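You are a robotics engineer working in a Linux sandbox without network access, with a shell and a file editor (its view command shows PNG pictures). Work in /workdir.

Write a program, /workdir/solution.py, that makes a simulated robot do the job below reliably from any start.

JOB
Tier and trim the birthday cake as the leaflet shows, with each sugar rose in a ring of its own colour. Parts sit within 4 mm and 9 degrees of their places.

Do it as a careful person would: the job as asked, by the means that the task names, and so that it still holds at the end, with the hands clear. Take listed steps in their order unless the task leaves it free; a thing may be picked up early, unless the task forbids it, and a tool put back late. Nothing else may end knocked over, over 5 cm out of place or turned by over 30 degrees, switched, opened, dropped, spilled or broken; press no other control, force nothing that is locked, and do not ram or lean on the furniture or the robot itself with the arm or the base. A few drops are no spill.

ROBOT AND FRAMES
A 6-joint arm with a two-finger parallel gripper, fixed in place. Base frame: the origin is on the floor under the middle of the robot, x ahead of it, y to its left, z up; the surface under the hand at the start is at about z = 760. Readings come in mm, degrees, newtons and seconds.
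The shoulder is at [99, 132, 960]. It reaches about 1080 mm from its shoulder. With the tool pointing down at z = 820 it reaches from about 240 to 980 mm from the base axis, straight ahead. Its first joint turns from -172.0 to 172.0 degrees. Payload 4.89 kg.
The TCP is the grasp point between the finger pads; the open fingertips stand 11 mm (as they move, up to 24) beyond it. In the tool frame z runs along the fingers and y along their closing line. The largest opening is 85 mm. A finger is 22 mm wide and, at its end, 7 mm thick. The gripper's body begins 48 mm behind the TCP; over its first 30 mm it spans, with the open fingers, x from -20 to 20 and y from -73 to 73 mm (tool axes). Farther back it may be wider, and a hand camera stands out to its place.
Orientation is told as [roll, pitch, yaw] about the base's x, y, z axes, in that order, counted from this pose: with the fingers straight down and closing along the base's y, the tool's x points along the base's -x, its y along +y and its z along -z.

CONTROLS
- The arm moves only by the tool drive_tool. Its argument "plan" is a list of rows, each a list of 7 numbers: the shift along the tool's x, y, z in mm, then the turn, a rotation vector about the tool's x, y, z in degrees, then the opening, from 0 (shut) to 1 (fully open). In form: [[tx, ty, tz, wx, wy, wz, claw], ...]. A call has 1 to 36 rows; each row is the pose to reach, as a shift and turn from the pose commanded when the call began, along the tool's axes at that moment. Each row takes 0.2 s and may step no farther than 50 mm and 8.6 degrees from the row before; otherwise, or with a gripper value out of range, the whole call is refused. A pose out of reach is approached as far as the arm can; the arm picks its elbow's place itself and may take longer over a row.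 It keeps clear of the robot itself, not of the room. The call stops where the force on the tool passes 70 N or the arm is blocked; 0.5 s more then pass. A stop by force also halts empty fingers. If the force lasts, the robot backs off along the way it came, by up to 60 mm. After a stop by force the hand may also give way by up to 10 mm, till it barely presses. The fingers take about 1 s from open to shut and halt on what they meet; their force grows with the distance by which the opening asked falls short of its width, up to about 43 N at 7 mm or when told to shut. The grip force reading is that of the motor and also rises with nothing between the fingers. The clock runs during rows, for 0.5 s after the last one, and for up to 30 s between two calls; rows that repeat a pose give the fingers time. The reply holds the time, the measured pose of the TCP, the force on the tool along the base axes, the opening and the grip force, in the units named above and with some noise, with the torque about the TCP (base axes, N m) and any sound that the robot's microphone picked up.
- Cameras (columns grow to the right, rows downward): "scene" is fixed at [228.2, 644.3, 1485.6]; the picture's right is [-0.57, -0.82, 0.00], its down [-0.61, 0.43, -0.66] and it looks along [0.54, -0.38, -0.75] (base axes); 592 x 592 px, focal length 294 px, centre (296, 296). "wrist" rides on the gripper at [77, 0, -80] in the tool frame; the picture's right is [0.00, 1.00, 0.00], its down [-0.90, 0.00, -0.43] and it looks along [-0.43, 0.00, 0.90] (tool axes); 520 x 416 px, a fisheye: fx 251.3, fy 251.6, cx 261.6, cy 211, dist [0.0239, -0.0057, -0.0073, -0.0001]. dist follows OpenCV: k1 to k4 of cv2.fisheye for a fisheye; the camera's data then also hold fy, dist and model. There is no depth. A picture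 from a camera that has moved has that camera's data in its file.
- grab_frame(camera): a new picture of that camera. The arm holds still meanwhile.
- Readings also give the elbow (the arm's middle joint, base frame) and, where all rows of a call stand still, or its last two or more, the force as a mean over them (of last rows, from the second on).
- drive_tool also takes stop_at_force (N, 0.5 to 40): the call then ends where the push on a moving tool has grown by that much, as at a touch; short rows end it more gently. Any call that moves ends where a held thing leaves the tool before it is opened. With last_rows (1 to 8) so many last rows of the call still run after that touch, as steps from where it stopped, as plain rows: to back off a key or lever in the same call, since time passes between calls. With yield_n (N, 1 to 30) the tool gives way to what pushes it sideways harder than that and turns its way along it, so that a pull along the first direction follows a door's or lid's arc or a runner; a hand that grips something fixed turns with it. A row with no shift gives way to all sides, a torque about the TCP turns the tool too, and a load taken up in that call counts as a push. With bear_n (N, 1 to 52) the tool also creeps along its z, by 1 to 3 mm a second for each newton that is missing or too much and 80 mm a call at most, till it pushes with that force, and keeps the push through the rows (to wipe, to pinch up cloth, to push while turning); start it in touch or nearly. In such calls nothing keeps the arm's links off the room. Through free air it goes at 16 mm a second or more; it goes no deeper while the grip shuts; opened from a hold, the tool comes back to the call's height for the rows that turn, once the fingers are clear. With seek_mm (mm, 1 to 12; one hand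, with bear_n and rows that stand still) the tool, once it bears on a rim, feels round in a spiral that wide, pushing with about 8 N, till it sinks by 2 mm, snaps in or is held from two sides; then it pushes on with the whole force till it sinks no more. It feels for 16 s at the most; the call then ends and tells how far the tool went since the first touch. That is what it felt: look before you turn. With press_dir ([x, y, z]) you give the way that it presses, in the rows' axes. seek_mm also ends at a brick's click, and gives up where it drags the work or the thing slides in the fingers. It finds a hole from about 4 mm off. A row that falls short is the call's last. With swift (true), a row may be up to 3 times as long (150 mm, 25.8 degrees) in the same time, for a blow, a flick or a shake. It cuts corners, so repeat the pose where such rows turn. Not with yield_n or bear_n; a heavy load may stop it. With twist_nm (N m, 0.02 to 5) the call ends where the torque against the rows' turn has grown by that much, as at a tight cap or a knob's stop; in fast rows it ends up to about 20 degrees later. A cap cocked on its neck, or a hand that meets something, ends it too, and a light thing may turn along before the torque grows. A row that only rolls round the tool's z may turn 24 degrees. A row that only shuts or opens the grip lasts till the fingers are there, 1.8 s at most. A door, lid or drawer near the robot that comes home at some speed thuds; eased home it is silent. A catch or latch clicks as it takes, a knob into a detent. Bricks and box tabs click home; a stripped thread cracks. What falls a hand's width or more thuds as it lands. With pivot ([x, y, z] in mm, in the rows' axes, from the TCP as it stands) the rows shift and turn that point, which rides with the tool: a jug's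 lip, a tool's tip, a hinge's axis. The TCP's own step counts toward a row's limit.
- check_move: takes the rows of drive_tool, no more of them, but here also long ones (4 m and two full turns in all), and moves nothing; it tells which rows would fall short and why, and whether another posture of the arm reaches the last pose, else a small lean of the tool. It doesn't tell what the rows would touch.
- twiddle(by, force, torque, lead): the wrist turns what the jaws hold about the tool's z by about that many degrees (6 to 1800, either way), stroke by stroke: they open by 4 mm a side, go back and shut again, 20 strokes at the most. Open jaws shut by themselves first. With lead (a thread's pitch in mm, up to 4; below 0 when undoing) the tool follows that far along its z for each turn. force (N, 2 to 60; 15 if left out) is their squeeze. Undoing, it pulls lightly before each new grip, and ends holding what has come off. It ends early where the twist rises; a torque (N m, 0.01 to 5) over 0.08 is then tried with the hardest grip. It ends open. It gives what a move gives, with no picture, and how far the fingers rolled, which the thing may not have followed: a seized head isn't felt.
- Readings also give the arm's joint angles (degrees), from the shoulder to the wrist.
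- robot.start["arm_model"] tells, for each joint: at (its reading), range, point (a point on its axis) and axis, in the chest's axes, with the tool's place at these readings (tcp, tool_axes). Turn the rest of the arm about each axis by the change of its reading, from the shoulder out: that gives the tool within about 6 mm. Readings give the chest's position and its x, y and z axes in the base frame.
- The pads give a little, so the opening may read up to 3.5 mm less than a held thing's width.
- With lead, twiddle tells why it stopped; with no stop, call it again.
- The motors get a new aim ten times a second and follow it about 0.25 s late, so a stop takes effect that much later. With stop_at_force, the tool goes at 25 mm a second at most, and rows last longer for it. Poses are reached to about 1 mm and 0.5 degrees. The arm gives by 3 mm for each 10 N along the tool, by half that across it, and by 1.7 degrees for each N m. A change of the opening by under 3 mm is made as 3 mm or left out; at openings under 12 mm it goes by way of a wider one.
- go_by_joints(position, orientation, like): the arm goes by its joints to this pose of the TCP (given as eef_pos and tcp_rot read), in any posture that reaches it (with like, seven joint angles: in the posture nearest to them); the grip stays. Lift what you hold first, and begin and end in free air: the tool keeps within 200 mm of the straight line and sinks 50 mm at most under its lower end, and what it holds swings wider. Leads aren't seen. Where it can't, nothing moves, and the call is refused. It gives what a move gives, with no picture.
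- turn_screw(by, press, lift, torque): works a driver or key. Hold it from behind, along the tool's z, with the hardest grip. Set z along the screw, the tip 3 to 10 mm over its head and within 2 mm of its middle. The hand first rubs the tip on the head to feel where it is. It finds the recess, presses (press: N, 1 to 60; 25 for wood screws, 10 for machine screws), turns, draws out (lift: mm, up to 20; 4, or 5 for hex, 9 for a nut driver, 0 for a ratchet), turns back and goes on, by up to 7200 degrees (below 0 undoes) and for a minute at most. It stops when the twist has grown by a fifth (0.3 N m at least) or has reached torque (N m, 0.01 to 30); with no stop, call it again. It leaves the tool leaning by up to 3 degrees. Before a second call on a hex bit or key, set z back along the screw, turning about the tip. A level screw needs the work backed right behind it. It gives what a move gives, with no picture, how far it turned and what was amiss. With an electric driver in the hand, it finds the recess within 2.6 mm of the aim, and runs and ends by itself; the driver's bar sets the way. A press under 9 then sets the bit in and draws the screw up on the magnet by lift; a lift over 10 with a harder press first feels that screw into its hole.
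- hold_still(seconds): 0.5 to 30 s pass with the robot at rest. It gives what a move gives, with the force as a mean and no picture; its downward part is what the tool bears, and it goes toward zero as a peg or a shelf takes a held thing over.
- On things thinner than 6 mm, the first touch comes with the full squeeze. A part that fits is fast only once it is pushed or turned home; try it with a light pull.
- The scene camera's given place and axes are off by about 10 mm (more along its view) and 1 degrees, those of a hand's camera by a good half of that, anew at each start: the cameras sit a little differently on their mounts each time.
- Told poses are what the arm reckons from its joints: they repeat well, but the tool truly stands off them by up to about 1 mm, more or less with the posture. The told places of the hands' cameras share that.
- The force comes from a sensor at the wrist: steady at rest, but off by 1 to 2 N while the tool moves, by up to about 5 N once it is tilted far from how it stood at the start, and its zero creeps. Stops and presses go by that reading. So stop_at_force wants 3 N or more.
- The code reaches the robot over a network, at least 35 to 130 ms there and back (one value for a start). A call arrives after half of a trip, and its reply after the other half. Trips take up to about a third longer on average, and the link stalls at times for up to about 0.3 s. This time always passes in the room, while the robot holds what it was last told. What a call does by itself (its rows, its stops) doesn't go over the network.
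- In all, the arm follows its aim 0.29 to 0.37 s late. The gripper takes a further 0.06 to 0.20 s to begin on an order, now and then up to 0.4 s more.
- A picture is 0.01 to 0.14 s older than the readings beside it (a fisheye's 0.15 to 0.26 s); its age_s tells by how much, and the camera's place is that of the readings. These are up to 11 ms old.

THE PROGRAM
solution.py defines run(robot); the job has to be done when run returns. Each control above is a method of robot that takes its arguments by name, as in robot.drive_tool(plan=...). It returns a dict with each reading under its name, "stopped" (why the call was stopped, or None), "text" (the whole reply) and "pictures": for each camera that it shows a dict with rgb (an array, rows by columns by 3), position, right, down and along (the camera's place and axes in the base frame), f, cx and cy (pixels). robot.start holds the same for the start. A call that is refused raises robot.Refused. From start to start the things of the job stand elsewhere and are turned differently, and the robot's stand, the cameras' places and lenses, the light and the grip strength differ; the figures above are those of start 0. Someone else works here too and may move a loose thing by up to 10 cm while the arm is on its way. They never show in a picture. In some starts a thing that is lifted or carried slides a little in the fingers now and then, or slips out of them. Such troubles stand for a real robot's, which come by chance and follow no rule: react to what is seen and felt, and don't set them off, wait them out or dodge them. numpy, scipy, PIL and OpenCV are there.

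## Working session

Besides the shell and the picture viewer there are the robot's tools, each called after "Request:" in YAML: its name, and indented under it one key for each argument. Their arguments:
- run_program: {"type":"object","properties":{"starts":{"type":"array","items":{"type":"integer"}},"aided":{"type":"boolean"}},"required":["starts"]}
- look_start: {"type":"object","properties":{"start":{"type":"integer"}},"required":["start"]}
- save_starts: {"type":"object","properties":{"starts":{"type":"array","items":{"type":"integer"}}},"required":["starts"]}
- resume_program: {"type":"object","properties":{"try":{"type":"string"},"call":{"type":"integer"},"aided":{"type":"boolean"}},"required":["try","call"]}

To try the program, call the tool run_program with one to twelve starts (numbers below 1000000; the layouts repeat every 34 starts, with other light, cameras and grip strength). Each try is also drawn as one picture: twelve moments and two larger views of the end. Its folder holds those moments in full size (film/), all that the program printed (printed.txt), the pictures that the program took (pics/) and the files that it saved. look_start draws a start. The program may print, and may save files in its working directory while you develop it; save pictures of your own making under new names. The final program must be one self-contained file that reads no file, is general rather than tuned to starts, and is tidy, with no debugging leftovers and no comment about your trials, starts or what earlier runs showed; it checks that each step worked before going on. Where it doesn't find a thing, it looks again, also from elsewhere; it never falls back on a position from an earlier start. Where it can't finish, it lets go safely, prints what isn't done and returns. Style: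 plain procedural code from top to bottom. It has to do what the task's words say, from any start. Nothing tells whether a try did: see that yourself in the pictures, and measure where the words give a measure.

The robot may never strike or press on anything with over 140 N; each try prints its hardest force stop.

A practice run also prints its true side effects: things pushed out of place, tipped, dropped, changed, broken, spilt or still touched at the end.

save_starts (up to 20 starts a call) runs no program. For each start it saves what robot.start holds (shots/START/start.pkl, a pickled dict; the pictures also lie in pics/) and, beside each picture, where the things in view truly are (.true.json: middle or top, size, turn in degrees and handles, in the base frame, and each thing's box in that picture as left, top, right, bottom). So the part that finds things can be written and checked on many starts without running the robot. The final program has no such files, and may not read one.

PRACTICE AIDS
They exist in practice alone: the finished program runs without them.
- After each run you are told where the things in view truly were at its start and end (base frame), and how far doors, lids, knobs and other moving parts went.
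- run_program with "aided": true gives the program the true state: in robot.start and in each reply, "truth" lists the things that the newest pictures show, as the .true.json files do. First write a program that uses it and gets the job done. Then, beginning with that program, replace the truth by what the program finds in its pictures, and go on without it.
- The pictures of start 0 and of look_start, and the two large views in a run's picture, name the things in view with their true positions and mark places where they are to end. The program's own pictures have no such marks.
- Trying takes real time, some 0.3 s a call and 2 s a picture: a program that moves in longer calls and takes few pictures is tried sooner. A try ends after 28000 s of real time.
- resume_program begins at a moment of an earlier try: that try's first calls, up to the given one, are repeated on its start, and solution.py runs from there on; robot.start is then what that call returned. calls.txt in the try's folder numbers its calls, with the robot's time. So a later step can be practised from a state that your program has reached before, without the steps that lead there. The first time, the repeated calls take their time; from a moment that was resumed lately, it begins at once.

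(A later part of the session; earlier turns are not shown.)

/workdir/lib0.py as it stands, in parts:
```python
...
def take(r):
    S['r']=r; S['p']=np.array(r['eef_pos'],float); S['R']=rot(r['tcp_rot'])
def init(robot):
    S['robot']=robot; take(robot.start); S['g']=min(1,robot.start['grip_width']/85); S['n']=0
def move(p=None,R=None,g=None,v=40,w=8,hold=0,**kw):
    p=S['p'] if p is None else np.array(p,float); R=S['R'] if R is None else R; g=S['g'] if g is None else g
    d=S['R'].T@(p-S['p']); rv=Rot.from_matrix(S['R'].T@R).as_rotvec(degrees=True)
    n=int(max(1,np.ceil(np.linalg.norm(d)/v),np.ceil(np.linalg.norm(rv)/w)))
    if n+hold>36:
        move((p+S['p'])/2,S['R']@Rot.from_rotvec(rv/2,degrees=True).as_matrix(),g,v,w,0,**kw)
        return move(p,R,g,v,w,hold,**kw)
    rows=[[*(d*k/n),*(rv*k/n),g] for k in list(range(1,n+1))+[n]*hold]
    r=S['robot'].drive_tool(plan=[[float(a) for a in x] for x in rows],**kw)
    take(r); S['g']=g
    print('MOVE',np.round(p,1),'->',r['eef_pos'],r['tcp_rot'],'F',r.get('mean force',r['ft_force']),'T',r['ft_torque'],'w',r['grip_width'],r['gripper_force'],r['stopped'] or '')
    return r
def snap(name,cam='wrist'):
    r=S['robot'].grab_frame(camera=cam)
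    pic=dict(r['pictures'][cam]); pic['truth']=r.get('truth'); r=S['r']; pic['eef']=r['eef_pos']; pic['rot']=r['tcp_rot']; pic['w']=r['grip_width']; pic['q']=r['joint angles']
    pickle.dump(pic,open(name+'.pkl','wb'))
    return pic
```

Request:
run_program:
  starts: [0]

```text
start 0: the program ran to its end; ended at 60 s after 42 calls; force stops 0; side effects: none; picture: runs/006_start0/film.png
truly, at the start (base frame, mm): bottom cake tier middle [670.0, 337.0, 803.0], turned -91.0 degrees; sugar rose middle [573.0, 130.0, 789.0], turned -91.0 degrees; sugar rose middle [526.0, 18.0, 775.0], turned 85.0 degrees; sugar rose middle [627.0, 75.0, 789.0], turned -91.0 degrees; sugar rose middle [695.0, 38.0, 784.0], turned 26.0 degrees; sugar rose middle [697.0, -34.0, 784.0], turned -76.0 degrees; sugar rose middle [571.0, -32.0, 789.0], turned -91.0 degrees; sugar rose middle [628.0, 129.0, 789.0], turned -91.0 degrees; sugar rose middle [626.0, 21.0, 789.0], turned -91.0 degrees; cake pillar middle [770.0, 710.0, 819.0], turned -91.0 degrees; cake pillar middle [769.0, 654.0, 819.0], turned -91.0 degrees; cake pillar middle [768.0, 598.0, 819.0], turned -91.0 degrees; cake pillar middle [768.0, 542.0, 819.0], turned -91.0 degrees; top cake tier middle [556.0, 632.0, 812.0], turned 129.0 degrees; cake bell middle [865.0, -27.0, 785.0], turned 19.0 degrees; cake candle middle [763.0, 128.0, 807.0], turned -91.0 degrees
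truly, at the end (base frame, mm): bottom cake tier middle [670.0, 337.0, 803.0], turned -91.0 degrees; sugar rose middle [573.0, 130.0, 789.0], turned -91.0 degrees; sugar rose middle [526.0, 18.0, 775.0], turned 85.0 degrees; sugar rose middle [627.0, 75.0, 789.0], turned -91.0 degrees; sugar rose middle [695.0, 38.0, 784.0], turned 26.0 degrees; sugar rose middle [697.0, -34.0, 784.0], turned -76.0 degrees; sugar rose middle [571.0, -32.0, 789.0], turned -91.0 degrees; sugar rose middle [628.0, 129.0, 789.0], turned -91.0 degrees; sugar rose middle [626.0, 21.0, 789.0], turned -91.0 degrees; cake pillar middle [770.0, 710.0, 819.0], turned -91.0 degrees; cake pillar middle [769.0, 654.0, 819.0], turned -91.0 degrees; cake pillar middle [768.0, 598.0, 819.0], turned -91.0 degrees; cake pillar middle [768.0, 542.0, 819.0], turned -91.0 degrees; top cake tier middle [556.0, 632.0, 812.0], turned 129.0 degrees; cake bell middle [865.0, -27.0, 785.0], turned 19.0 degrees; cake candle middle [763.0, 128.0, 807.0], turned -91.0 degrees
 377.2 973.8] -> [677.1, 377.0, 974.2] [-0.2, 10.0, 80.2] F [0.94, -0.1, 0.05] T [0.03, 0.12, -0.01] w 85.2 0.1 
MOVE [653.1 307.7 985.4] -> [652.6, 307.9, 985.4] [0.1, -19.9, 60.0] F [0.05, -0.14, -0.73] T [0.06, -0.01, -0.02] w 85.2 0.1 
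MOVE [624.2 337.  981.9] -> [624.6, 337.0, 981.5] [0.2, -25.0, -0.1] F [0.8, -0.07, 0.22] T [0.0, 0.11, -0.07] w 85.2 0.0 
MOVE [653.1 366.3 985.4] -> [653.0, 366.2, 985.2] [0.1, -20.1, -59.9] F [1.19, 0.34, 0.47] T [-0.05, 0.2, -0.1] w 85.2 0.2 
MOVE [677.1 296.8 973.8] -> [677.6, 296.3, 974.2] [-0.2, 9.8, -80.2] F [0.36, -0.01, -0.32] T [-0.02, 0.06, 0.02] w 85.2 0.0 
MOVE [660.  325.1 988.6] -> [659.5, 325.2, 988.5] [-0.3, 0.0, -130.0] F [0.43, -0.46, -0.25] T [0.06, 0.04, -0.01] w 85.2 0.1 
MOVE [706.6 266.2 965.1] -> [706.7, 266.8, 965.7] [30.1, 9.9, -0.2] F [-1.09, -0.92, -1.32] T [0.19, -0.13, -0.11] w 85.2 0.1 
MOVE [706.6 407.8 965.1] -> [706.0, 407.7, 964.8] [-30.1, 10.1, 0.2] F [0.12, -1.07, 1.42] T [0.17, 0.05, -0.01] w 85.2 0.0 
MOVE [ 703.2  337.  1053.5] -> [702.4, 336.3, 1053.8] [0.0, 9.5, -0.1] F [0.63, -0.12, -0.16] T [0.03, 0.12, 0.0] w 85.2 0.0 
MOVE [ 600.  632. 1000.] -> [599.2, 632.2, 999.6] [0.0, 0.4, 0.3] F [0.35, -0.09, -0.21] T [0.08, 0.02, 0.0] w 85.2 0.1 
MOVE [565.9 659.2 923.5] -> [566.5, 659.0, 923.4] [-0.1, -0.3, 69.7] F [0.75, -0.09, -0.17] T [0.07, 0.07, 0.01] w 85.2 0.0 
MOVE [551.2 632.  927.7] -> [551.1, 632.2, 927.9] [-0.3, -19.9, 0.2] F [0.6, 0.25, 0.49] T [-0.02, 0.13, -0.06] w 85.2 0.0 
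MOVE [740.1 609.3 937.5] -> [740.5, 608.7, 937.7] [0.1, -30.0, 30.2] F [0.64, -0.08, 0.49] T [0.03, 0.02, -0.05] w 85.2 0.1 
MOVE [753.9 584.4 930.7] -> [753.5, 584.7, 931.2] [-0.2, -40.0, 69.8] F [-1.02, -0.63, -0.98] T [0.18, -0.14, -0.09] w 85.2 0.0 
MOVE [ 600.  337. 1050.] -> [600.5, 336.8, 1049.8] [0.0, 0.1, 0.1] F [0.23, -1.09, -0.38] T [0.05, 0.13, -0.01] w 85.2 0.1 
MOVE [ 600. -100. 1000.] -> [599.8, -100.1, 999.8] [0.2, -30.1, 60.0] F [-0.31, -0.89, -0.96] T [0.22, -0.07, -0.01] w 85.2 0.0 
MOVE [690. -50. 880.] -> [690.5, -50.1, 879.9] [-0.7, -64.8, 80.2] F [-0.54, -1.5, -2.49] T [0.35, -0.17, -0.13] w 85.2 0.0 
MOVE [850. -80. 880.] -> [849.9, -79.0, 879.8] [0.5, -65.3, 59.9] F [-0.17, -1.54, -1.45] T [0.18, -0.21, -0.17] w 85.2 0.1 
MOVE [ 700. -100. 1050.] -> [700.7, -99.2, 1050.4] [-0.3, -50.0, 0.2] F [0.5, -0.86, -0.29] T [0.09, 0.07, -0.08] w 85.2 0.1 
MOVE [ 700.  100. 1050.] -> [699.7, 100.0, 1049.8] [-0.2, -49.9, 30.2] F [-0.13, 0.26, -1.11] T [0.13, -0.19, -0.06] w 85.2 0.0
```

```bash
cd /workdir; cat > cam.py <<'E'
import numpy as np, cv2, pickle
from scipy.spatial.transform import Rotation as Rot
from scipy.optimize import least_squares
R0=np.diag([-1.,1.,-1.])
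def rot(rpy): return Rot.from_euler('xyz',rpy,degrees=True).as_matrix()@R0
def load(f): return pickle.load(open(f,'rb'))
def pose(pic,cal):
    A=np.column_stack([pic['right'],pic['down'],pic['along']]); u,_,vt=np.linalg.svd(A); A=u@vt
    return np.array(pic['position'])+A@cal[:3], A@Rot.from_rotvec(cal[3:6],degrees=True).as_matrix()
def proj(pic,cal,P):
    c,A=pose(pic,cal); Q=(np.asarray(P,float)-c)@A
    r=np.hypot(Q[...,0],Q[...,1]); t=np.arctan2(r,Q[...,2]); k=pic['dist']; t2=t*t
    d=t*(1+t2*(k[0]+t2*(k[1]+t2*(k[2]+t2*k[3]))))/np.maximum(r,1e-9)
    e=np.zeros(4); e[:len(cal)-6]=cal[6:]
    return np.stack([pic['cx']+e[0]+(pic['f']+e[2])*d*Q[...,0],pic['cy']+e[1]+(pic['fy']+e[2])*d*Q[...,1]],-1)
def rays(pic,cal,uv):
    c,A=pose(pic,cal); uv=np.asarray(uv,float)
    x=(uv[...,0]-pic['cx'])/pic['f']; y=(uv[...,1]-pic['cy'])/pic['fy']; d=np.maximum(np.hypot(x,y),1e-9); t=d.copy(); k=pic['dist']
    for _ in range(6):
        t2=t*t; t=d/(1+t2*(k[0]+t2*(k[1]+t2*(k[2]+t2*k[3]))))
    return c,np.stack([np.sin(t)*x/d,np.sin(t)*y/d,np.cos(t)],-1)@A.T
def onz(pic,cal,uv,z):
    c,d=rays(pic,cal,uv); return c+d*((z-c[2])/d[...,2])[...,None]
def tri(obs,cal):
    M=np.zeros((3,3)); b=np.zeros(3)
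    for pic,uv in obs:
        c,d=rays(pic,cal,uv); N=np.eye(3)-np.outer(d,d); M+=N; b+=N@c
    return np.linalg.solve(M,b)
def patch(pic,cal,o,ex,ey,hx,hy,res):
    a=np.arange(-hx,hx+1e-6,res); b=np.arange(-hy,hy+1e-6,res)
    P=np.array(o,float)+a[None,:,None]*np.array(ex,float)+b[:,None,None]*np.array(ey,float)
    uv=proj(pic,cal,P).astype(np.float32)
    return cv2.remap(pic['rgb'],uv[...,0],uv[...,1],cv2.INTER_CUBIC)
E
cat > t1.py <<'E'
from cam import *
cal=np.zeros(6)
ims=[]
for k in range(10):
    p=load(f'runs/006_start0/k{k}.pkl')
    ims.append(patch(p,cal,[670,337,847],[0,-1,0],[-1,0,0],115,115,0.6)[:,:,::-1])
cv2.imwrite('v/a.png',np.vstack([np.hstack(ims[:5]),np.hstack(ims[5:])]))
E
python3 t1.py
```

```text
(no output)
```

View /workdir/v/a.png

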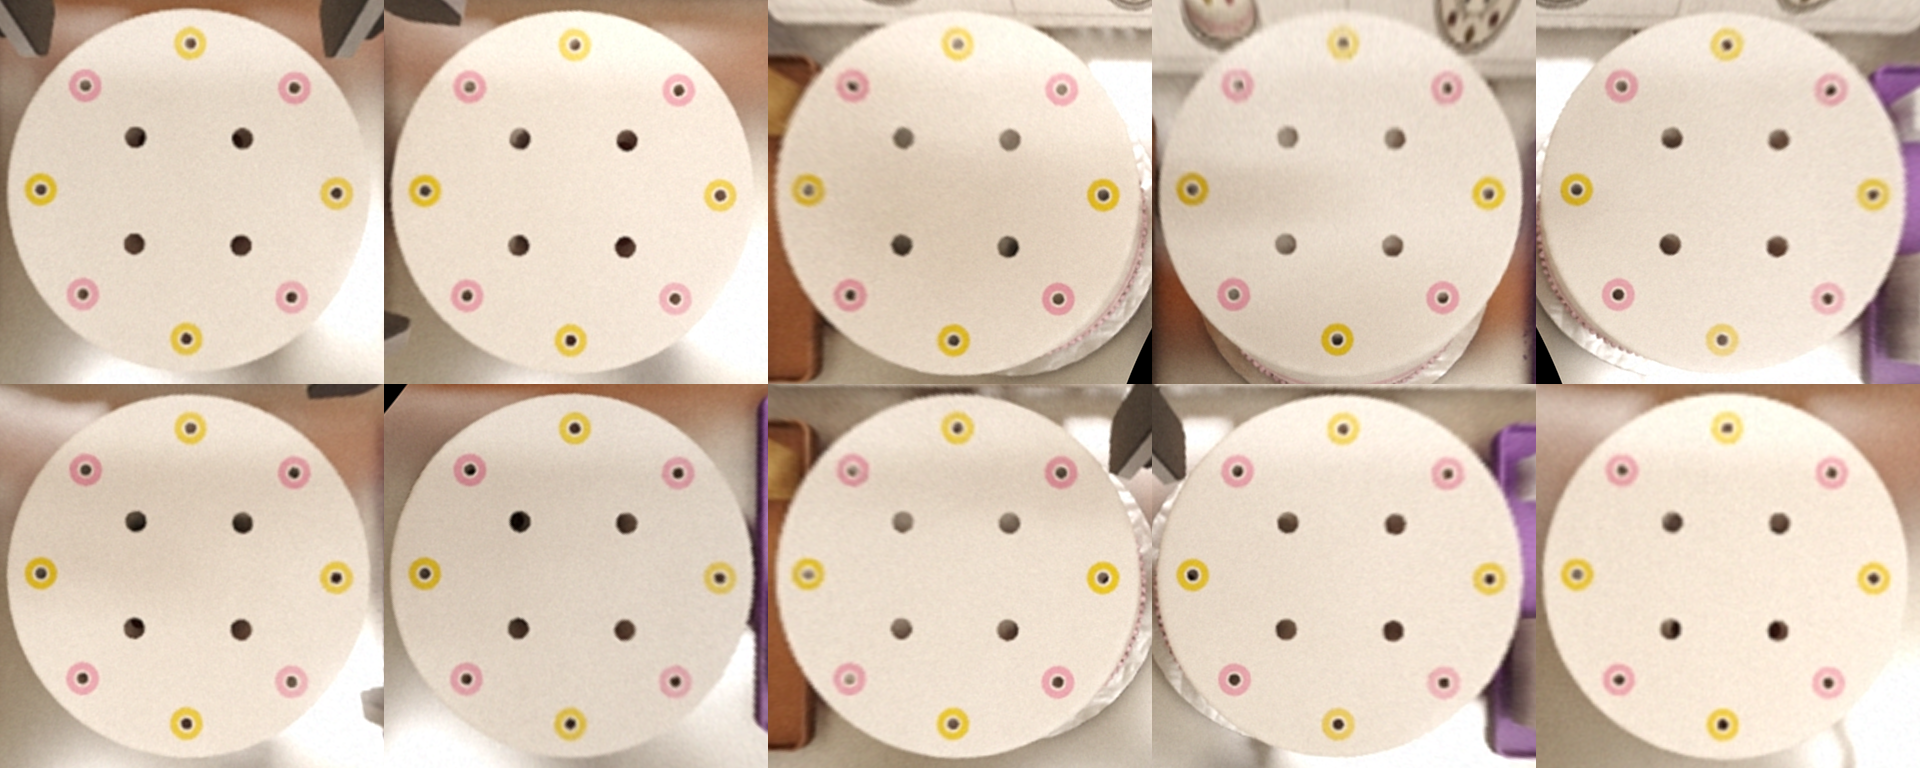

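```bash
cd /workdir; cat >> cam.py <<'E'
from scipy import ndimage as ndi
def circle(pic,cal,c,r,span,w):
    """edge where w.rgb rises outward"""
    c=np.array(c,float); img=pic['rgb'].astype(np.float32)@np.array(w,np.float32)
    a=np.arange(40)*2*np.pi/40; U=np.stack([np.cos(a),np.sin(a),0*a],1)
    for it in range(3):
        rr=r+np.arange(-span,span+.01,0.1)
        uv=proj(pic,cal,c+U[:,None]*rr[None,:,None]).astype(np.float32)
        v=cv2.remap(img,uv[...,0],uv[...,1],cv2.INTER_CUBIC)
        g=ndi.gaussian_filter1d(v,4,axis=1,order=1)
        e=rr[g.argmax(1)]; wt=np.ones(40)
        M=np.column_stack([U[:,:2],np.ones(40)])
        for _ in range(5):
            x=np.linalg.lstsq(M*wt[:,None],e*wt,rcond=None)[0]; res=e-M@x; wt=1/np.sqrt(1+(res/0.3)**2)
        c[:2]+=x[:2]; span=min(span,2.0)
    return c,x[2],np.median(abs(res))
E
cat > t1.py <<'E'
from cam import *
np.set_printoptions(precision=2,suppress=True,linewidth=150)
cal=np.zeros(6)
pics=[load(f'runs/006_start0/k{k}.pkl') for k in range(10)]
ang=np.radians(np.r_[np.arange(8)*45,45+np.arange(4)*90]-1); rad=np.r_[[89]*8,[45]*4]
P=np.column_stack([670+rad*np.cos(ang),337+rad*np.sin(ang),847+0*rad])
for rnd in range(2):
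    UV=np.zeros((10,12,2)); RR=[]
    for i,p in enumerate(pics):
        for j in range(12):
            c,r,e=circle(p,cal,P[j],10 if j<8 else 6.3,3.5,[0,0,1] if j<8 and j%2==0 else [-.5,1,.0] if j<8 else [.33,.33,.33])
            UV[i,j]=proj(p,cal,c); RR.append((r,e))
    def f(x,n=6): return np.concatenate([(proj(p,x[:n],x[n:].reshape(-1,3))-UV[i]).ravel() for i,p in enumerate(pics)])
    s=least_squares(f,np.r_[cal,P.ravel()]); cal=s.x[:6]; P=s.x[6:].reshape(-1,3)
    print(cal,np.std(s.fun),s.fun.reshape(10,12,2).mean(1).T)
print(np.array(RR).reshape(10,12,2).mean(0).T)
c=P.mean(0); print(c); print(np.hypot(*(P-c)[:,:2].T), np.degrees(np.arctan2((P-c)[:,1],(P-c)[:,0])),P[:,2])
s=least_squares(lambda x:f(x,9),np.r_[cal,0,0,0,P.ravel()]); print(s.x[:9],np.std(s.fun))
for sub in ([0,1,3,5],[0,2,4,6],[1,3,5,7,8],[0,3,6],[2,4,9]):
    s=least_squares(lambda x:f(x).reshape(10,-1)[sub].ravel(),np.r_[cal,P.ravel()]); print(sub,s.x[:6],s.x[6:].reshape(-1,3).mean(0))
np.save('cal0.npy',cal)
for p in pics[:3]:
    R=rot(p['rot']); print(R.T@(p['position']-np.array(p['eef'])), R.T@p['along'])
E
python3 t1.py
```

```text
[-2.21  0.77 -5.19 -0.05  0.46  0.06] 0.23458727689535652 [[ 0.21 -0.2  -0.19  0.04  0.22 -0.1   0.08 -0.19  0.09  0.03]
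 [-0.68  0.15 -0.05 -0.13  0.18 -0.    0.2  -0.09  0.37  0.06]]
[-2.19  0.78 -5.14 -0.05  0.46  0.07] 0.2360206675332988 [[ 0.22 -0.2  -0.19  0.04  0.23 -0.1   0.09 -0.19  0.09  0.03]
 [-0.69  0.16 -0.05 -0.14  0.19  0.    0.19 -0.1   0.36  0.07]]
[[9.85 9.93 9.74 9.95 9.79 9.95 9.8  9.92 6.33 6.34 6.31 6.3 ]
 [0.16 0.17 0.15 0.11 0.1  0.12 0.14 0.15 0.13 0.09 0.11 0.13]]
[669.88 339.19 847.47]
[90.59 90.55 90.57 90.52 90.55 90.44 90.5  90.53 46.3  46.27 46.28 46.33] [  -0.8    44.19   89.25  134.24  179.21 -135.82  -90.81  -45.81   44.18  134.26 -135.81  -45.84] [847.61 847.46 847.43 847.44 847.3  847.42 847.63 847.66 847.39 847.38 847.41 847.46]
[-2.19  0.56 -5.05  0.51  0.46  0.07  0.02 -2.81 -1.26] 0.23441895818919034
[0, 1, 3, 5] [-2.18  0.42  1.02  0.18  0.45  0.07] [670.06 338.98 847.03]
[0, 2, 4, 6] [-1.99 -0.7   0.16 -0.07  0.49 -0.12] [669.91 339.29 846.44]
[1, 3, 5, 7, 8] [-2.28  1.9  -8.68  0.04  0.42  0.13] [669.82 339.11 847.82]
[0, 3, 6] [-2.29 -1.11  6.18  0.06  0.65 -0.27] [670.19 339.24 846.8 ]
[2, 4, 9] [-2.4   0.33 -3.78 -0.05  0.57 -0.1 ] [669.64 339.35 847.2 ]
[ 75.72  -1.13 -80.88] [-0.43  0.    0.9 ]
[ 76.43  -0.92 -80.55] [-0.43 -0.    0.9 ]
[ 76.38  -0.8  -80.51] [-0.43 -0.    0.9 ]
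```

```bash
cd /workdir; cat > e1.py <<'E'
def aim(target,rpy,dist,up=0):
    R=rot(rpy); c=np.array([77,0,-80.]); a=np.array([-np.sin(np.radians(25.5-up)),0,np.cos(np.radians(25.5-up))])
    return np.array(target)-R@(c+a*dist),R
def run(robot):
    init(robot)
    C=np.array([t for t in robot.start['truth'] if t['name'].startswith('bottom')][0]['centre'])+[0,2,44]
    np.save('C.npy',C)
    move(C+[-30,0,200],rot([0,0,0]))
    for k in range(5):
        r=robot.hold_still(seconds=0.5); print(r['t'],r['eef_pos'],r['tcp_rot'])
    for k,(rpy,d,o) in enumerate([([0,20,0],170,[0,0,0]),([0,10,0],330,[0,0,0]),([0,10,0],220,[0,110,0]),([0,10,0],220,[0,-110,0]),([0,10,80],200,[0,0,0]),([0,-20,60],200,[0,0,0]),([0,-25,0],200,[0,0,0]),([0,-20,-60],200,[0,0,0]),([0,10,-80],200,[0,0,0]),([0,0,-130],200,[0,0,0]),([30,10,0],200,[0,0,0]),([-30,10,0],200,[0,0,0])]):
        p,R=aim(C+o,rpy,d,10); move(p,R); take(robot.hold_still(seconds=1.5)); snap('k%d'%k)
E
cat lib0.py e1.py > solution.py; python3 -c "
from cam import *
for s in range(8):
    d=load(f'shots/{s}/start.pkl'); R=rot(d['tcp_rot']); w=d['pictures']['wrist']; print((R.T@(w['position']-d['eef_pos'])).round(1),(R.T@w['along']).round(4),(R.T@w['right']).round(4),w['f'],w['cx'],w['cy'],w['dist'])"
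```

```text
[ 76.3  -0.9 -80.8] [-4.317e-01  2.000e-04  9.020e-01] [-5.e-04  1.e+00 -5.e-04] 251.3 261.6 211.0 [ 0.0239 -0.0057 -0.0073 -0.0001]
[ 76.1  -0.8 -80.9] [-0.4294  0.0019  0.9031] [ 0.0015  1.     -0.0014] 251.3 261.6 211.0 [ 0.0239 -0.0057 -0.0073 -0.0001]
[ 76.4  -1.  -80.6] [-0.4294  0.0016  0.9031] [ 2.0e-04  1.0e+00 -1.7e-03] 251.3 261.6 211.0 [ 0.0239 -0.0057 -0.0073 -0.0001]
[ 76.2  -0.9 -80.7] [-4.307e-01  6.000e-04  9.025e-01] [-5.e-04  1.e+00 -8.e-04] 251.3 261.6 211.0 [ 0.0239 -0.0057 -0.0073 -0.0001]
[ 76.4  -0.8 -80.8] [-4.292e-01 -6.000e-04  9.032e-01] [-6.e-04  1.e+00  4.e-04] 251.3 261.6 211.0 [ 0.0239 -0.0057 -0.0073 -0.0001]
[ 76.3  -0.8 -80.6] [-0.4291  0.0011  0.9033] [ 1.7e-03  1.0e+00 -5.0e-04] 251.3 261.6 211.0 [ 0.0239 -0.0057 -0.0073 -0.0001]
[ 76.4  -0.9 -80.6] [-4.292e-01 -1.000e-04  9.033e-01] [1.2e-03 1.0e+00 8.0e-04] 251.3 261.6 211.0 [ 0.0239 -0.0057 -0.0073 -0.0001]
[ 76.3  -0.7 -80.9] [-4.313e-01  5.000e-04  9.022e-01] [0.0013 1.     0.    ] 251.3 261.6 211.0 [ 0.0239 -0.0057 -0.0073 -0.0001]
```

Request:
run_program:
  starts: [0,4,7]
  aided: true

```text
start 0: the program ran to its end; ended at 60 s after 42 calls; force stops 0; side effects: none; picture: runs/007_start0/film.png
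truly, at the start (base frame, mm): bottom cake tier middle [670.0, 337.0, 803.0], turned -91.0 degrees; sugar rose middle [573.0, 130.0, 789.0], turned -91.0 degrees; sugar rose middle [526.0, 18.0, 775.0], turned 85.0 degrees; sugar rose middle [627.0, 75.0, 789.0], turned -91.0 degrees; sugar rose middle [695.0, 38.0, 784.0], turned 26.0 degrees; sugar rose middle [697.0, -34.0, 784.0], turned -76.0 degrees; sugar rose middle [571.0, -32.0, 789.0], turned -91.0 degrees; sugar rose middle [628.0, 129.0, 789.0], turned -91.0 degrees; sugar rose middle [626.0, 21.0, 789.0], turned -91.0 degrees; cake pillar middle [770.0, 710.0, 819.0], turned -91.0 degrees; cake pillar middle [769.0, 654.0, 819.0], turned -91.0 degrees; cake pillar middle [768.0, 598.0, 819.0], turned -91.0 degrees; cake pillar middle [768.0, 542.0, 819.0], turned -91.0 degrees; top cake tier middle [556.0, 632.0, 812.0], turned 129.0 degrees; cake bell middle [865.0, -27.0, 785.0], turned 19.0 degrees; cake candle middle [763.0, 128.0, 807.0], turned -91.0 degrees
truly, at the end (base frame, mm): bottom cake tier middle [670.0, 337.0, 803.0], turned -91.0 degrees; sugar rose middle [573.0, 130.0, 789.0], turned -91.0 degrees; sugar rose middle [526.0, 18.0, 775.0], turned 85.0 degrees; sugar rose middle [627.0, 75.0, 789.0], turned -91.0 degrees; sugar rose middle [695.0, 38.0, 784.0], turned 26.0 degrees; sugar rose middle [697.0, -34.0, 784.0], turned -76.0 degrees; sugar rose middle [571.0, -32.0, 789.0], turned -91.0 degrees; sugar rose middle [628.0, 129.0, 789.0], turned -91.0 degrees; sugar rose middle [626.0, 21.0, 789.0], turned -91.0 degrees; cake pillar middle [770.0, 710.0, 819.0], turned -91.0 degrees; cake pillar middle [769.0, 654.0, 819.0], turned -91.0 degrees; cake pillar middle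 [768.0, 598.0, 819.0], turned -91.0 degrees; cake pillar middle [768.0, 542.0, 819.0], turned -91.0 degrees; top cake tier middle [556.0, 632.0, 812.0], turned 129.0 degrees; cake bell middle [865.0, -27.0, 785.0], turned 19.0 degrees; cake candle middle [763.0, 128.0, 807.0], turned -91.0 degrees
MOVE [ 640.  339. 1047.] -> [639.6, 338.9, 1046.8] [-0.1, 0.0, 0.1] F [1.4, -0.8, -0.1] T [0.12, 0.19, -0.01] w 85.2 0.1 
3.8 [639.6, 338.9, 1046.8] [0.0, 0.0, 0.1]
4.8 [639.6, 338.9, 1046.8] [0.0, 0.0, 0.1]
5.9 [639.6, 338.9, 1046.8] [0.0, 0.0, 0.1]
7.0 [639.6, 338.9, 1046.8] [0.0, 0.0, 0.1]
8.0 [639.6, 338.9, 1046.8] [0.0, 0.0, 0.1]
MOVE [728.3 339.  915. ] -> [728.6, 339.0, 915.4] [0.0, 19.9, -0.1] F [0.9, -0.9, -0.8] T [0.11, 0.15, 0.01] w 85.2 0.1 
MOVE [ 700.3  339.  1083.3] -> [700.3, 338.9, 1083.2] [0.0, 10.3, -0.2] F [0.0, -0.3, -0.2] T [0.04, 0.0, 0.0] w 85.2 0.1 
MOVE [710.9 449.  973.8] -> [710.8, 450.0, 974.7] [0.1, 9.7, 0.4] F [0.2, -0.7, -0.6] T [0.11, 0.02, 0.02] w 85.2 0.0 
MOVE [710.9 229.  973.8] -> [710.1, 228.6, 974.0] [-0.1, 9.9, -0.2] F [0.2, -0.2, 0.0] T [0.03, 0.05, 0.0] w 85.2 0.1 
MOVE [677.4 381.1 953.9] -> [677.6, 381.2, 954.0] [0.0, 10.0, 80.2] F [1.2, -0.9, 0.3] T [0.15, 0.16, -0.02] w 85.2 0.0 
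MOVE [661.8 324.8 961. ] -> [660.8, 325.3, 961.2] [0.0, -19.8, 60.1] F [0.4, 0.0, -0.9] T [0.02, 0.03, -0.02] w 85.2 0.1 
MOVE [643.7 339.  959.1] -> [644.7, 339.0, 958.9] [0.4, -25.0, -0.5] F [1.3, -0.6, 0.0] T [0.1, 0.17, -0.02] w 85.2 0.0 
MOVE [661.8 353.2 961. ] -> [661.6, 352.8, 960.7] [0.1, -19.9, -60.1] F [1.0, -0.2, 1.0] T [0.1, 0.17, -0.05] w 85.2 0.1 
MOVE [677.4 296.9 953.9] -> [677.4, 296.8, 954.6] [0.0, 9.8, -80.0] F [1.1, -0.6, -0.4] T [0.06, 0.15, 0.02] w 85.2 0.1 
MOVE [654.9 321.  959.7] -> [655.1, 320.6, 959.2] [0.0, -0.1, -130.1] F [0.9, -0.6, -0.8] T [0.1, 0.12, 0.0] w 85.2 0.0 
MOVE [710.1 282.6 939.1] -> [709.8, 283.3, 939.5] [30.2, 10.2, -0.1] F [-1.0, -0.3, -1.5] T [0.08, -0.11, -0.08] w 85.2 0.0 
MOVE [710.1 395.4 939.1] -> [709.9, 395.3, 939.6] [-30.1, 9.7, -0.1] F [1.2, -0.2, 0.4] T [0.1, 0.15, -0.06] w 85.2 0.0

start 4: the program ran to its end; ended at 61 s after 42 calls; force stops 0; side effects: none; picture: runs/007_start4/film.png
truly, at the start (base frame, mm): bottom cake tier middle [706.0, 301.0, 803.0], turned -91.0 degrees; sugar rose middle [606.0, 89.0, 789.0], turned -90.0 degrees; sugar rose middle [519.0, -4.0, 780.0], turned -168.0 degrees; sugar rose middle [880.0, 24.0, 780.0], turned 32.0 degrees; sugar rose middle [660.0, -73.0, 789.0], turned -90.0 degrees; sugar rose middle [547.0, 54.0, 780.0], turned 163.0 degrees; sugar rose middle [544.0, -52.0, 780.0], turned -160.0 degrees; sugar rose middle [661.0, 89.0, 789.0], turned -90.0 degrees; sugar rose middle [852.0, -65.0, 780.0], turned 19.0 degrees; cake pillar middle [805.0, 675.0, 819.0], turned -91.0 degrees; cake pillar middle [805.0, 619.0, 819.0], turned -91.0 degrees; cake pillar middle [804.0, 563.0, 819.0], turned -91.0 degrees; cake pillar middle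 [803.0, 507.0, 819.0], turned -91.0 degrees; top cake tier middle [664.0, 572.0, 812.0], turned -91.0 degrees; cake bell middle [728.0, 8.0, 789.0], turned -90.0 degrees; cake candle middle [796.0, 89.0, 807.0], turned -90.0 degrees
truly, at the end (base frame, mm): bottom cake tier middle [706.0, 301.0, 803.0], turned -91.0 degrees; sugar rose middle [606.0, 89.0, 789.0], turned -90.0 degrees; sugar rose middle [519.0, -4.0, 780.0], turned -168.0 degrees; sugar rose middle [880.0, 24.0, 780.0], turned 32.0 degrees; sugar rose middle [660.0, -73.0, 789.0], turned -90.0 degrees; sugar rose middle [547.0, 54.0, 780.0], turned 163.0 degrees; sugar rose middle [544.0, -52.0, 780.0], turned -160.0 degrees; sugar rose middle [661.0, 89.0, 789.0], turned -90.0 degrees; sugar rose middle [852.0, -65.0, 780.0], turned 19.0 degrees; cake pillar middle [805.0, 675.0, 819.0], turned -91.0 degrees; cake pillar middle [805.0, 619.0, 819.0], turned -91.0 degrees; cake pillar middle [804.0, 563.0, 819.0], turned -91.0 degrees; cake pillar middle [803.0, 507.0, 819.0], turned -91.0 degrees; top cake tier middle [664.0, 572.0, 812.0], turned -91.0 degrees; cake bell middle [728.0, 8.0, 789.0], turned -90.0 degrees; cake candle middle [796.0, 89.0, 807.0], turned -90.0 degrees
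MOVE [ 676.  303. 1047.] -> [675.9, 302.2, 1047.0] [0.0, 0.1, 0.0] F [-0.1, 0.4, -0.5] T [-0.06, -0.02, 0.0] w 85.1 0.1 
4.0 [675.5, 302.2, 1046.9] [0.0, 0.0, 0.0]
5.0 [675.5, 302.2, 1046.9] [0.0, 0.0, 0.0]
6.1 [675.5, 302.2, 1046.9] [0.0, 0.0, 0.0]
7.1 [675.5, 302.2, 1046.9] [0.0, 0.0, 0.0]
8.2 [675.5, 302.2, 1046.9] [0.0, 0.0, 0.0]
MOVE [764.3 303.  915. ] -> [764.5, 303.0, 915.4] [0.1, 19.8, 0.1] F [-0.4, 0.3, -2.6] T [-0.06, 0.05, 0.0] w 85.1 0.1 
MOVE [ 736.3  303.  1083.3] -> [736.6, 303.8, 1083.1] [0.0, 10.2, 0.1] F [0.1, 0.1, -1.5] T [-0.01, 0.06, -0.02] w 85.1 0.1 
MOVE [746.9 413.  973.8] -> [747.7, 412.9, 973.5] [0.0, 10.0, 0.0] F [-0.6, 0.5, -1.4] T [-0.05, -0.07, 0.01] w 85.1 0.1 
MOVE [746.9 193.  973.8] -> [746.4, 192.4, 974.9] [-0.1, 9.8, 0.0] F [0.0, 0.2, -1.8] T [-0.05, 0.03, 0.0] w 85.1 0.0 
MOVE [713.4 345.1 953.9] -> [713.9, 345.3, 953.9] [0.1, 10.2, 79.6] F [0.2, -0.3, 0.0] T [0.06, 0.01, -0.01] w 85.1 0.1 
MOVE [697.8 288.8 961. ] -> [697.9, 289.2, 961.8] [-0.2, -20.1, 60.2] F [-0.9, 0.6, 0.6] T [-0.13, -0.09, -0.04] w 85.1 0.1 
MOVE [679.7 303.  959.1] -> [680.0, 302.6, 958.7] [0.2, -25.0, 0.1] F [-0.1, -0.6, 1.8] T [0.05, 0.1, 0.05] w 85.1 0.0 
MOVE [697.8 317.2 961. ] -> [697.3, 317.5, 961.5] [-0.2, -20.1, -60.0] F [0.6, 0.1, 0.2] T [0.0, 0.08, -0.03] w 85.1 0.0 
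MOVE [713.4 260.9 953.9] -> [713.7, 261.1, 952.7] [0.2, 10.1, -80.1] F [-0.5, 0.0, -0.1] T [-0.01, -0.05, -0.01] w 85.1 0.0 
MOVE [690.9 285.  959.7] -> [690.6, 284.1, 960.3] [0.0, 0.0, -129.9] F [-0.1, 0.0, -0.1] T [0.01, -0.03, 0.0] w 85.1 0.1 
MOVE [746.1 246.6 939.1] -> [745.9, 246.3, 939.0] [30.0, 10.4, 0.0] F [-2.0, 0.9, -2.0] T [0.0, -0.19, -0.11] w 85.1 0.0 
MOVE [746.1 359.4 939.1] -> [746.4, 359.9, 938.3] [-29.9, 9.5, 0.1] F [0.5, -0.4, -1.5] T [-0.03, 0.06, -0.06] w 85.1 0.0

start 7: the program ran to its end; ended at 60 s after 42 calls; force stops 0; side effects: none; picture: runs/007_start7/film.png
truly, at the start (base frame, mm): bottom cake tier middle [635.0, 160.0, 803.0], turned -91.0 degrees; sugar rose middle [535.0, -43.0, 789.0], turned -92.0 degrees; sugar rose middle [491.0, -171.0, 777.0], turned -123.0 degrees; sugar rose middle [822.0, -133.0, 780.0], turned 50.0 degrees; sugar rose middle [630.0, -215.0, 784.0], turned -128.0 degrees; sugar rose middle [498.0, -98.0, 784.0], turned 63.0 degrees; sugar rose middle [529.0, -204.0, 789.0], turned -92.0 degrees; sugar rose middle [590.0, -45.0, 789.0], turned -92.0 degrees; sugar rose middle [586.0, -153.0, 789.0], turned -92.0 degrees; cake pillar middle [734.0, 534.0, 819.0], turned -91.0 degrees; cake pillar middle [734.0, 478.0, 819.0], turned -91.0 degrees; cake pillar middle [733.0, 422.0, 819.0], turned -91.0 degrees; cake pillar middle [732.0, 366.0, 819.0], turned -91.0 degrees; top cake tier middle [565.0, 498.0, 812.0], turned 37.0 degrees; cake bell middle [665.0, -171.0, 789.0], turned 34.0 degrees; cake candle middle [723.0, -104.0, 807.0], turned -92.0 degrees
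truly, at the end (base frame, mm): bottom cake tier middle [635.0, 160.0, 803.0], turned -91.0 degrees; sugar rose middle [535.0, -43.0, 789.0], turned -92.0 degrees; sugar rose middle [491.0, -171.0, 777.0], turned -123.0 degrees; sugar rose middle [822.0, -133.0, 780.0], turned 50.0 degrees; sugar rose middle [630.0, -215.0, 784.0], turned -128.0 degrees; sugar rose middle [498.0, -98.0, 784.0], turned 63.0 degrees; sugar rose middle [529.0, -204.0, 789.0], turned -92.0 degrees; sugar rose middle [590.0, -45.0, 789.0], turned -92.0 degrees; sugar rose middle [586.0, -153.0, 789.0], turned -92.0 degrees; cake pillar middle [734.0, 534.0, 819.0], turned -91.0 degrees; cake pillar middle [734.0, 478.0, 819.0], turned -91.0 degrees; cake pillar middle [733.0, 422.0, 819.0], turned -91.0 degrees; cake pillar middle [732.0, 366.0, 819.0], turned -91.0 degrees; top cake tier middle [565.0, 498.0, 812.0], turned 37.0 degrees; cake bell middle [665.0, -171.0, 789.0], turned 34.0 degrees; cake candle middle [725.0, -50.0, 807.0], turned -92.0 degrees
MOVE [ 605.  162. 1047.] -> [604.9, 161.8, 1047.7] [0.0, 0.0, 0.0] F [0.1, 0.0, 0.0] T [-0.01, 0.02, 0.0] w 85.2 0.1 
4.8 [604.9, 162.0, 1047.5] [0.0, 0.0, 0.0]
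5.8 [604.9, 162.0, 1047.5] [0.0, 0.0, 0.0]
6.9 [604.9, 162.0, 1047.5] [0.0, 0.0, 0.0]
7.9 [604.9, 162.0, 1047.5] [0.0, 0.0, 0.0]
9.0 [604.9, 162.0, 1047.5] [0.0, 0.0, 0.0]
MOVE [693.3 162.  915. ] -> [693.1, 162.6, 914.9] [0.2, 20.2, 0.1] F [0.2, 1.4, -0.1] T [-0.18, 0.02, 0.05] w 85.2 0.0 
MOVE [ 665.3  162.  1083.3] -> [665.1, 162.5, 1083.5] [-0.3, 9.7, 0.0] F [0.0, 0.7, -0.7] T [-0.1, 0.05, 0.0] w 85.2 0.1 
MOVE [675.9 272.  973.8] -> [675.5, 272.6, 974.2] [0.0, 10.3, 0.0] F [0.2, 0.7, -0.2] T [-0.09, 0.02, 0.01] w 85.2 0.0 
MOVE [675.9  52.  973.8] -> [675.3, 51.8, 973.9] [0.1, 9.9, 0.0] F [-0.6, 0.7, 0.2] T [-0.1, -0.08, 0.0] w 85.2 0.1 
MOVE [642.4 204.1 953.9] -> [643.1, 204.3, 953.7] [0.0, 10.1, 80.1] F [0.0, 0.0, 0.0] T [-0.02, 0.0, -0.01] w 85.2 0.1 
MOVE [626.8 147.8 961. ] -> [626.3, 147.9, 961.7] [0.1, -20.1, 59.7] F [0.6, 0.6, -0.2] T [-0.03, 0.11, 0.04] w 85.2 0.1 
MOVE [608.7 162.  959.1] -> [609.4, 162.2, 958.7] [0.2, -25.1, 0.0] F [0.9, -0.6, -0.9] T [0.08, 0.1, 0.1] w 85.2 0.1 
MOVE [626.8 176.2 961. ] -> [626.3, 175.6, 961.2] [0.0, -20.1, -59.9] F [0.2, -0.1, -1.3] T [-0.08, 0.01, 0.03] w 85.2 0.1 
MOVE [642.4 119.9 953.9] -> [642.7, 120.2, 954.5] [-0.1, 9.9, -80.0] F [-0.1, 0.5, 0.1] T [-0.06, 0.03, -0.02] w 85.2 0.1 
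MOVE [619.9 144.  959.7] -> [620.1, 143.7, 958.7] [0.1, 0.0, -130.3] F [0.4, 0.4, -0.2] T [-0.05, 0.06, 0.0] w 85.2 0.1 
MOVE [675.1 105.6 939.1] -> [674.7, 106.2, 939.3] [30.0, 10.1, 0.2] F [1.1, 1.5, 0.4] T [-0.14, 0.15, 0.09] w 85.2 0.1 
MOVE [675.1 218.4 939.1] -> [675.7, 218.3, 939.1] [-30.0, 9.7, 0.0] F [0.0, -0.2, -0.9] T [-0.06, 0.05, 0.0] w 85.2 0.1
```

```bash
cd /workdir; sed -i "s/    print('MOVE'/    log('MOVE'/" lib0.py; cat >> lib0.py <<'E'
def log(*a):
    with open('log.txt','a') as f: print(*a,file=f)
E
cat > t1.py <<'E'
from cam import *
np.set_printoptions(precision=2,suppress=True,linewidth=170)
for st in (0,4,7):
    d=f'runs/007_start{st}/'; C=np.load(d+'C.npy')
    cal=np.zeros(6); N=12
    pics=[load(d+f'k{k}.pkl') for k in range(N)]
    ang=np.radians(np.r_[np.arange(8)*45,45+np.arange(4)*90]-1); rad=np.r_[[89]*8,[45]*4]
    P=np.column_stack([C[0]+rad*np.cos(ang),C[1]+rad*np.sin(ang),847+0*rad])
    for rnd in range(3):
        UV=np.zeros((N,12,2)); W=np.zeros((N,12,1))
        for i,p in enumerate(pics):
            for j in range(12):
                c,r,e=circle(p,cal,P[j],10 if j<8 else 6.3,4.5 if rnd==0 else 2.5,[0,0,1] if j<8 and j%2==0 else [-.5,1,.0] if j<8 else [.33,.33,.33])
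                UV[i,j]=proj(p,cal,c); W[i,j]=e<0.3 and abs(r-(9.9 if j<8 else 6.3))<.5
        def f(x,n=6): return np.concatenate([((proj(p,x[:n],x[n:].reshape(-1,3))-UV[i])*W[i]).ravel() for i,p in enumerate(pics)])
        s=least_squares(f,np.r_[cal,P.ravel()],loss='soft_l1',f_scale=.5); cal=s.x[:6]; P=s.x[6:].reshape(-1,3)
    print(st,cal,np.std(s.fun),W.sum(),'\n',s.fun.reshape(N,12,2).mean(1).T)
    c=P.mean(0); print(c,C,np.hypot(*(P-c)[:,:2].T)[:8].mean(),np.hypot(*(P-c)[:,:2].T)[8:].mean())
    np.save(f'cal{st}.npy',cal)
    s=least_squares(lambda x:f(x,9),np.r_[cal,0,0,0,P.ravel()]); print(s.x[:9],np.std(s.fun))
E
python3 t1.py
```

```text
0 [-2.19  0.71 -3.56 -0.01  0.5  -0.16] 0.18244457426036959 144.0 
 [[-0.3   0.13 -0.13 -0.18 -0.11  0.18  0.36  0.03 -0.01  0.07  0.04 -0.05]
 [-0.1   0.01  0.09 -0.01  0.04 -0.01 -0.23  0.17 -0.16  0.03 -0.12  0.34]]
[669.83 339.27 847.56] [670. 339. 847.] 89.90071637284798 45.93768950300494
[-2.22  0.76 -4.05  0.15  0.41 -0.17 -0.43 -0.61  0.57] 0.17910278407534017
4 [ 0.83  1.81 -2.83 -0.11  0.25 -0.14] 0.14548724628818574 141.0 
 [[-0.09  0.08 -0.06 -0.07  0.05  0.    0.12  0.21  0.02 -0.   -0.23 -0.03]
 [-0.07  0.03  0.09  0.06 -0.1   0.39 -0.12 -0.03  0.02  0.01 -0.11 -0.08]]
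[705.43 302.43 846.99] [706. 303. 847.] 89.91315917857526 45.96715534680753
[ 0.79  1.74 -2.81  0.14  0.15 -0.15 -0.44 -1.16  0.09] 0.14142709873752946
7 [ -0.1   -5.96 -10.89   0.04   0.21   0.15] 0.1270124853178779 144.0 
 [[ 0.01  0.19 -0.07 -0.05 -0.02 -0.09  0.13 -0.03 -0.08  0.04 -0.   -0.02]
 [-0.24 -0.05  0.02  0.01  0.06  0.   -0.14  0.06  0.11 -0.07  0.23  0.01]]
[635.26 161.44 847.08] [635. 162. 847.] 89.93475351640569 45.94616176329767
[ -0.22  -6.03 -10.66   0.13  -0.16   0.14  -1.7   -0.48  -0.21] 0.12347295420530736
```

```bash
cd /workdir; cat > meas.py <<'E'
from cam import *
def side(pic,cal,o,hx,hy,res=0.1,axis=(0,0,1),step=5):
    o=np.array(o,float); c,_=pose(pic,cal); ax=np.array(axis,float); ax/=np.linalg.norm(ax)
    ex=np.cross(o-c,ax); ex/=np.linalg.norm(ex)
    im=np.ascontiguousarray(patch(pic,cal,o,ex,-ax,hx,hy,res)[:,:,::-1])
    zc=o[2] if axis==(0,0,1) else 0
    for z in range(int(np.ceil((zc-hy)/step))*step,int(zc+hy)+1,step):
        y=int(round((zc+hy-z)/res)); cv2.line(im,(0,y),(12,y),(0,0,0),1); cv2.putText(im,str(z),(13,y+4),0,.4,(255,0,0),1)
        for x in range(-int(hx)//step*step+step,int(hx)+1,step): cv2.circle(im,(int(round((x+hx)/res)),y),1,(0,160,0) if x else (0,0,255),-1)
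    return im
def cat(ims,out):
    h=max(i.shape[0] for i in ims)
    cv2.imwrite(out,np.hstack([np.pad(i,((0,h-i.shape[0]),(0,4),(0,0))) for i in ims]))
E
cat > t2.py <<'E'
from meas import *
cal=np.load('cal0.npy'); a='runs/005_start0/'; b='runs/006_start0/'
cat([side(load(a+'p0.pkl'),cal,[768.3,598,825],22,55,.12), side(load(a+'r2.pkl'),cal,[761,20,815],16,45,.1),side(load(b+'r4.pkl'),cal,[865,-27,790],28,35,.1) if 0 else side(load(a+'r2.pkl'),cal,[865,-27,790],28,35,.1),
  side(load(a+'r0.pkl'),cal,[526,18,775],20,28,.08,axis=(-1,0.05,-.07)),side(load(b+'r3.pkl'),cal,[695,38,785],20,28,.1)],'v/a.png')
cat([side(load(a+'t0.pkl'),cal,[556,632,812],80,60,.16),patch(load(b+'t2.pkl'),cal,[556,632,830],[0,-1,0],[-1,0,0],75,75,.2)[:,:,::-1]],'v/b.png')
E
python3 t2.py
```

```text
(no output)
```

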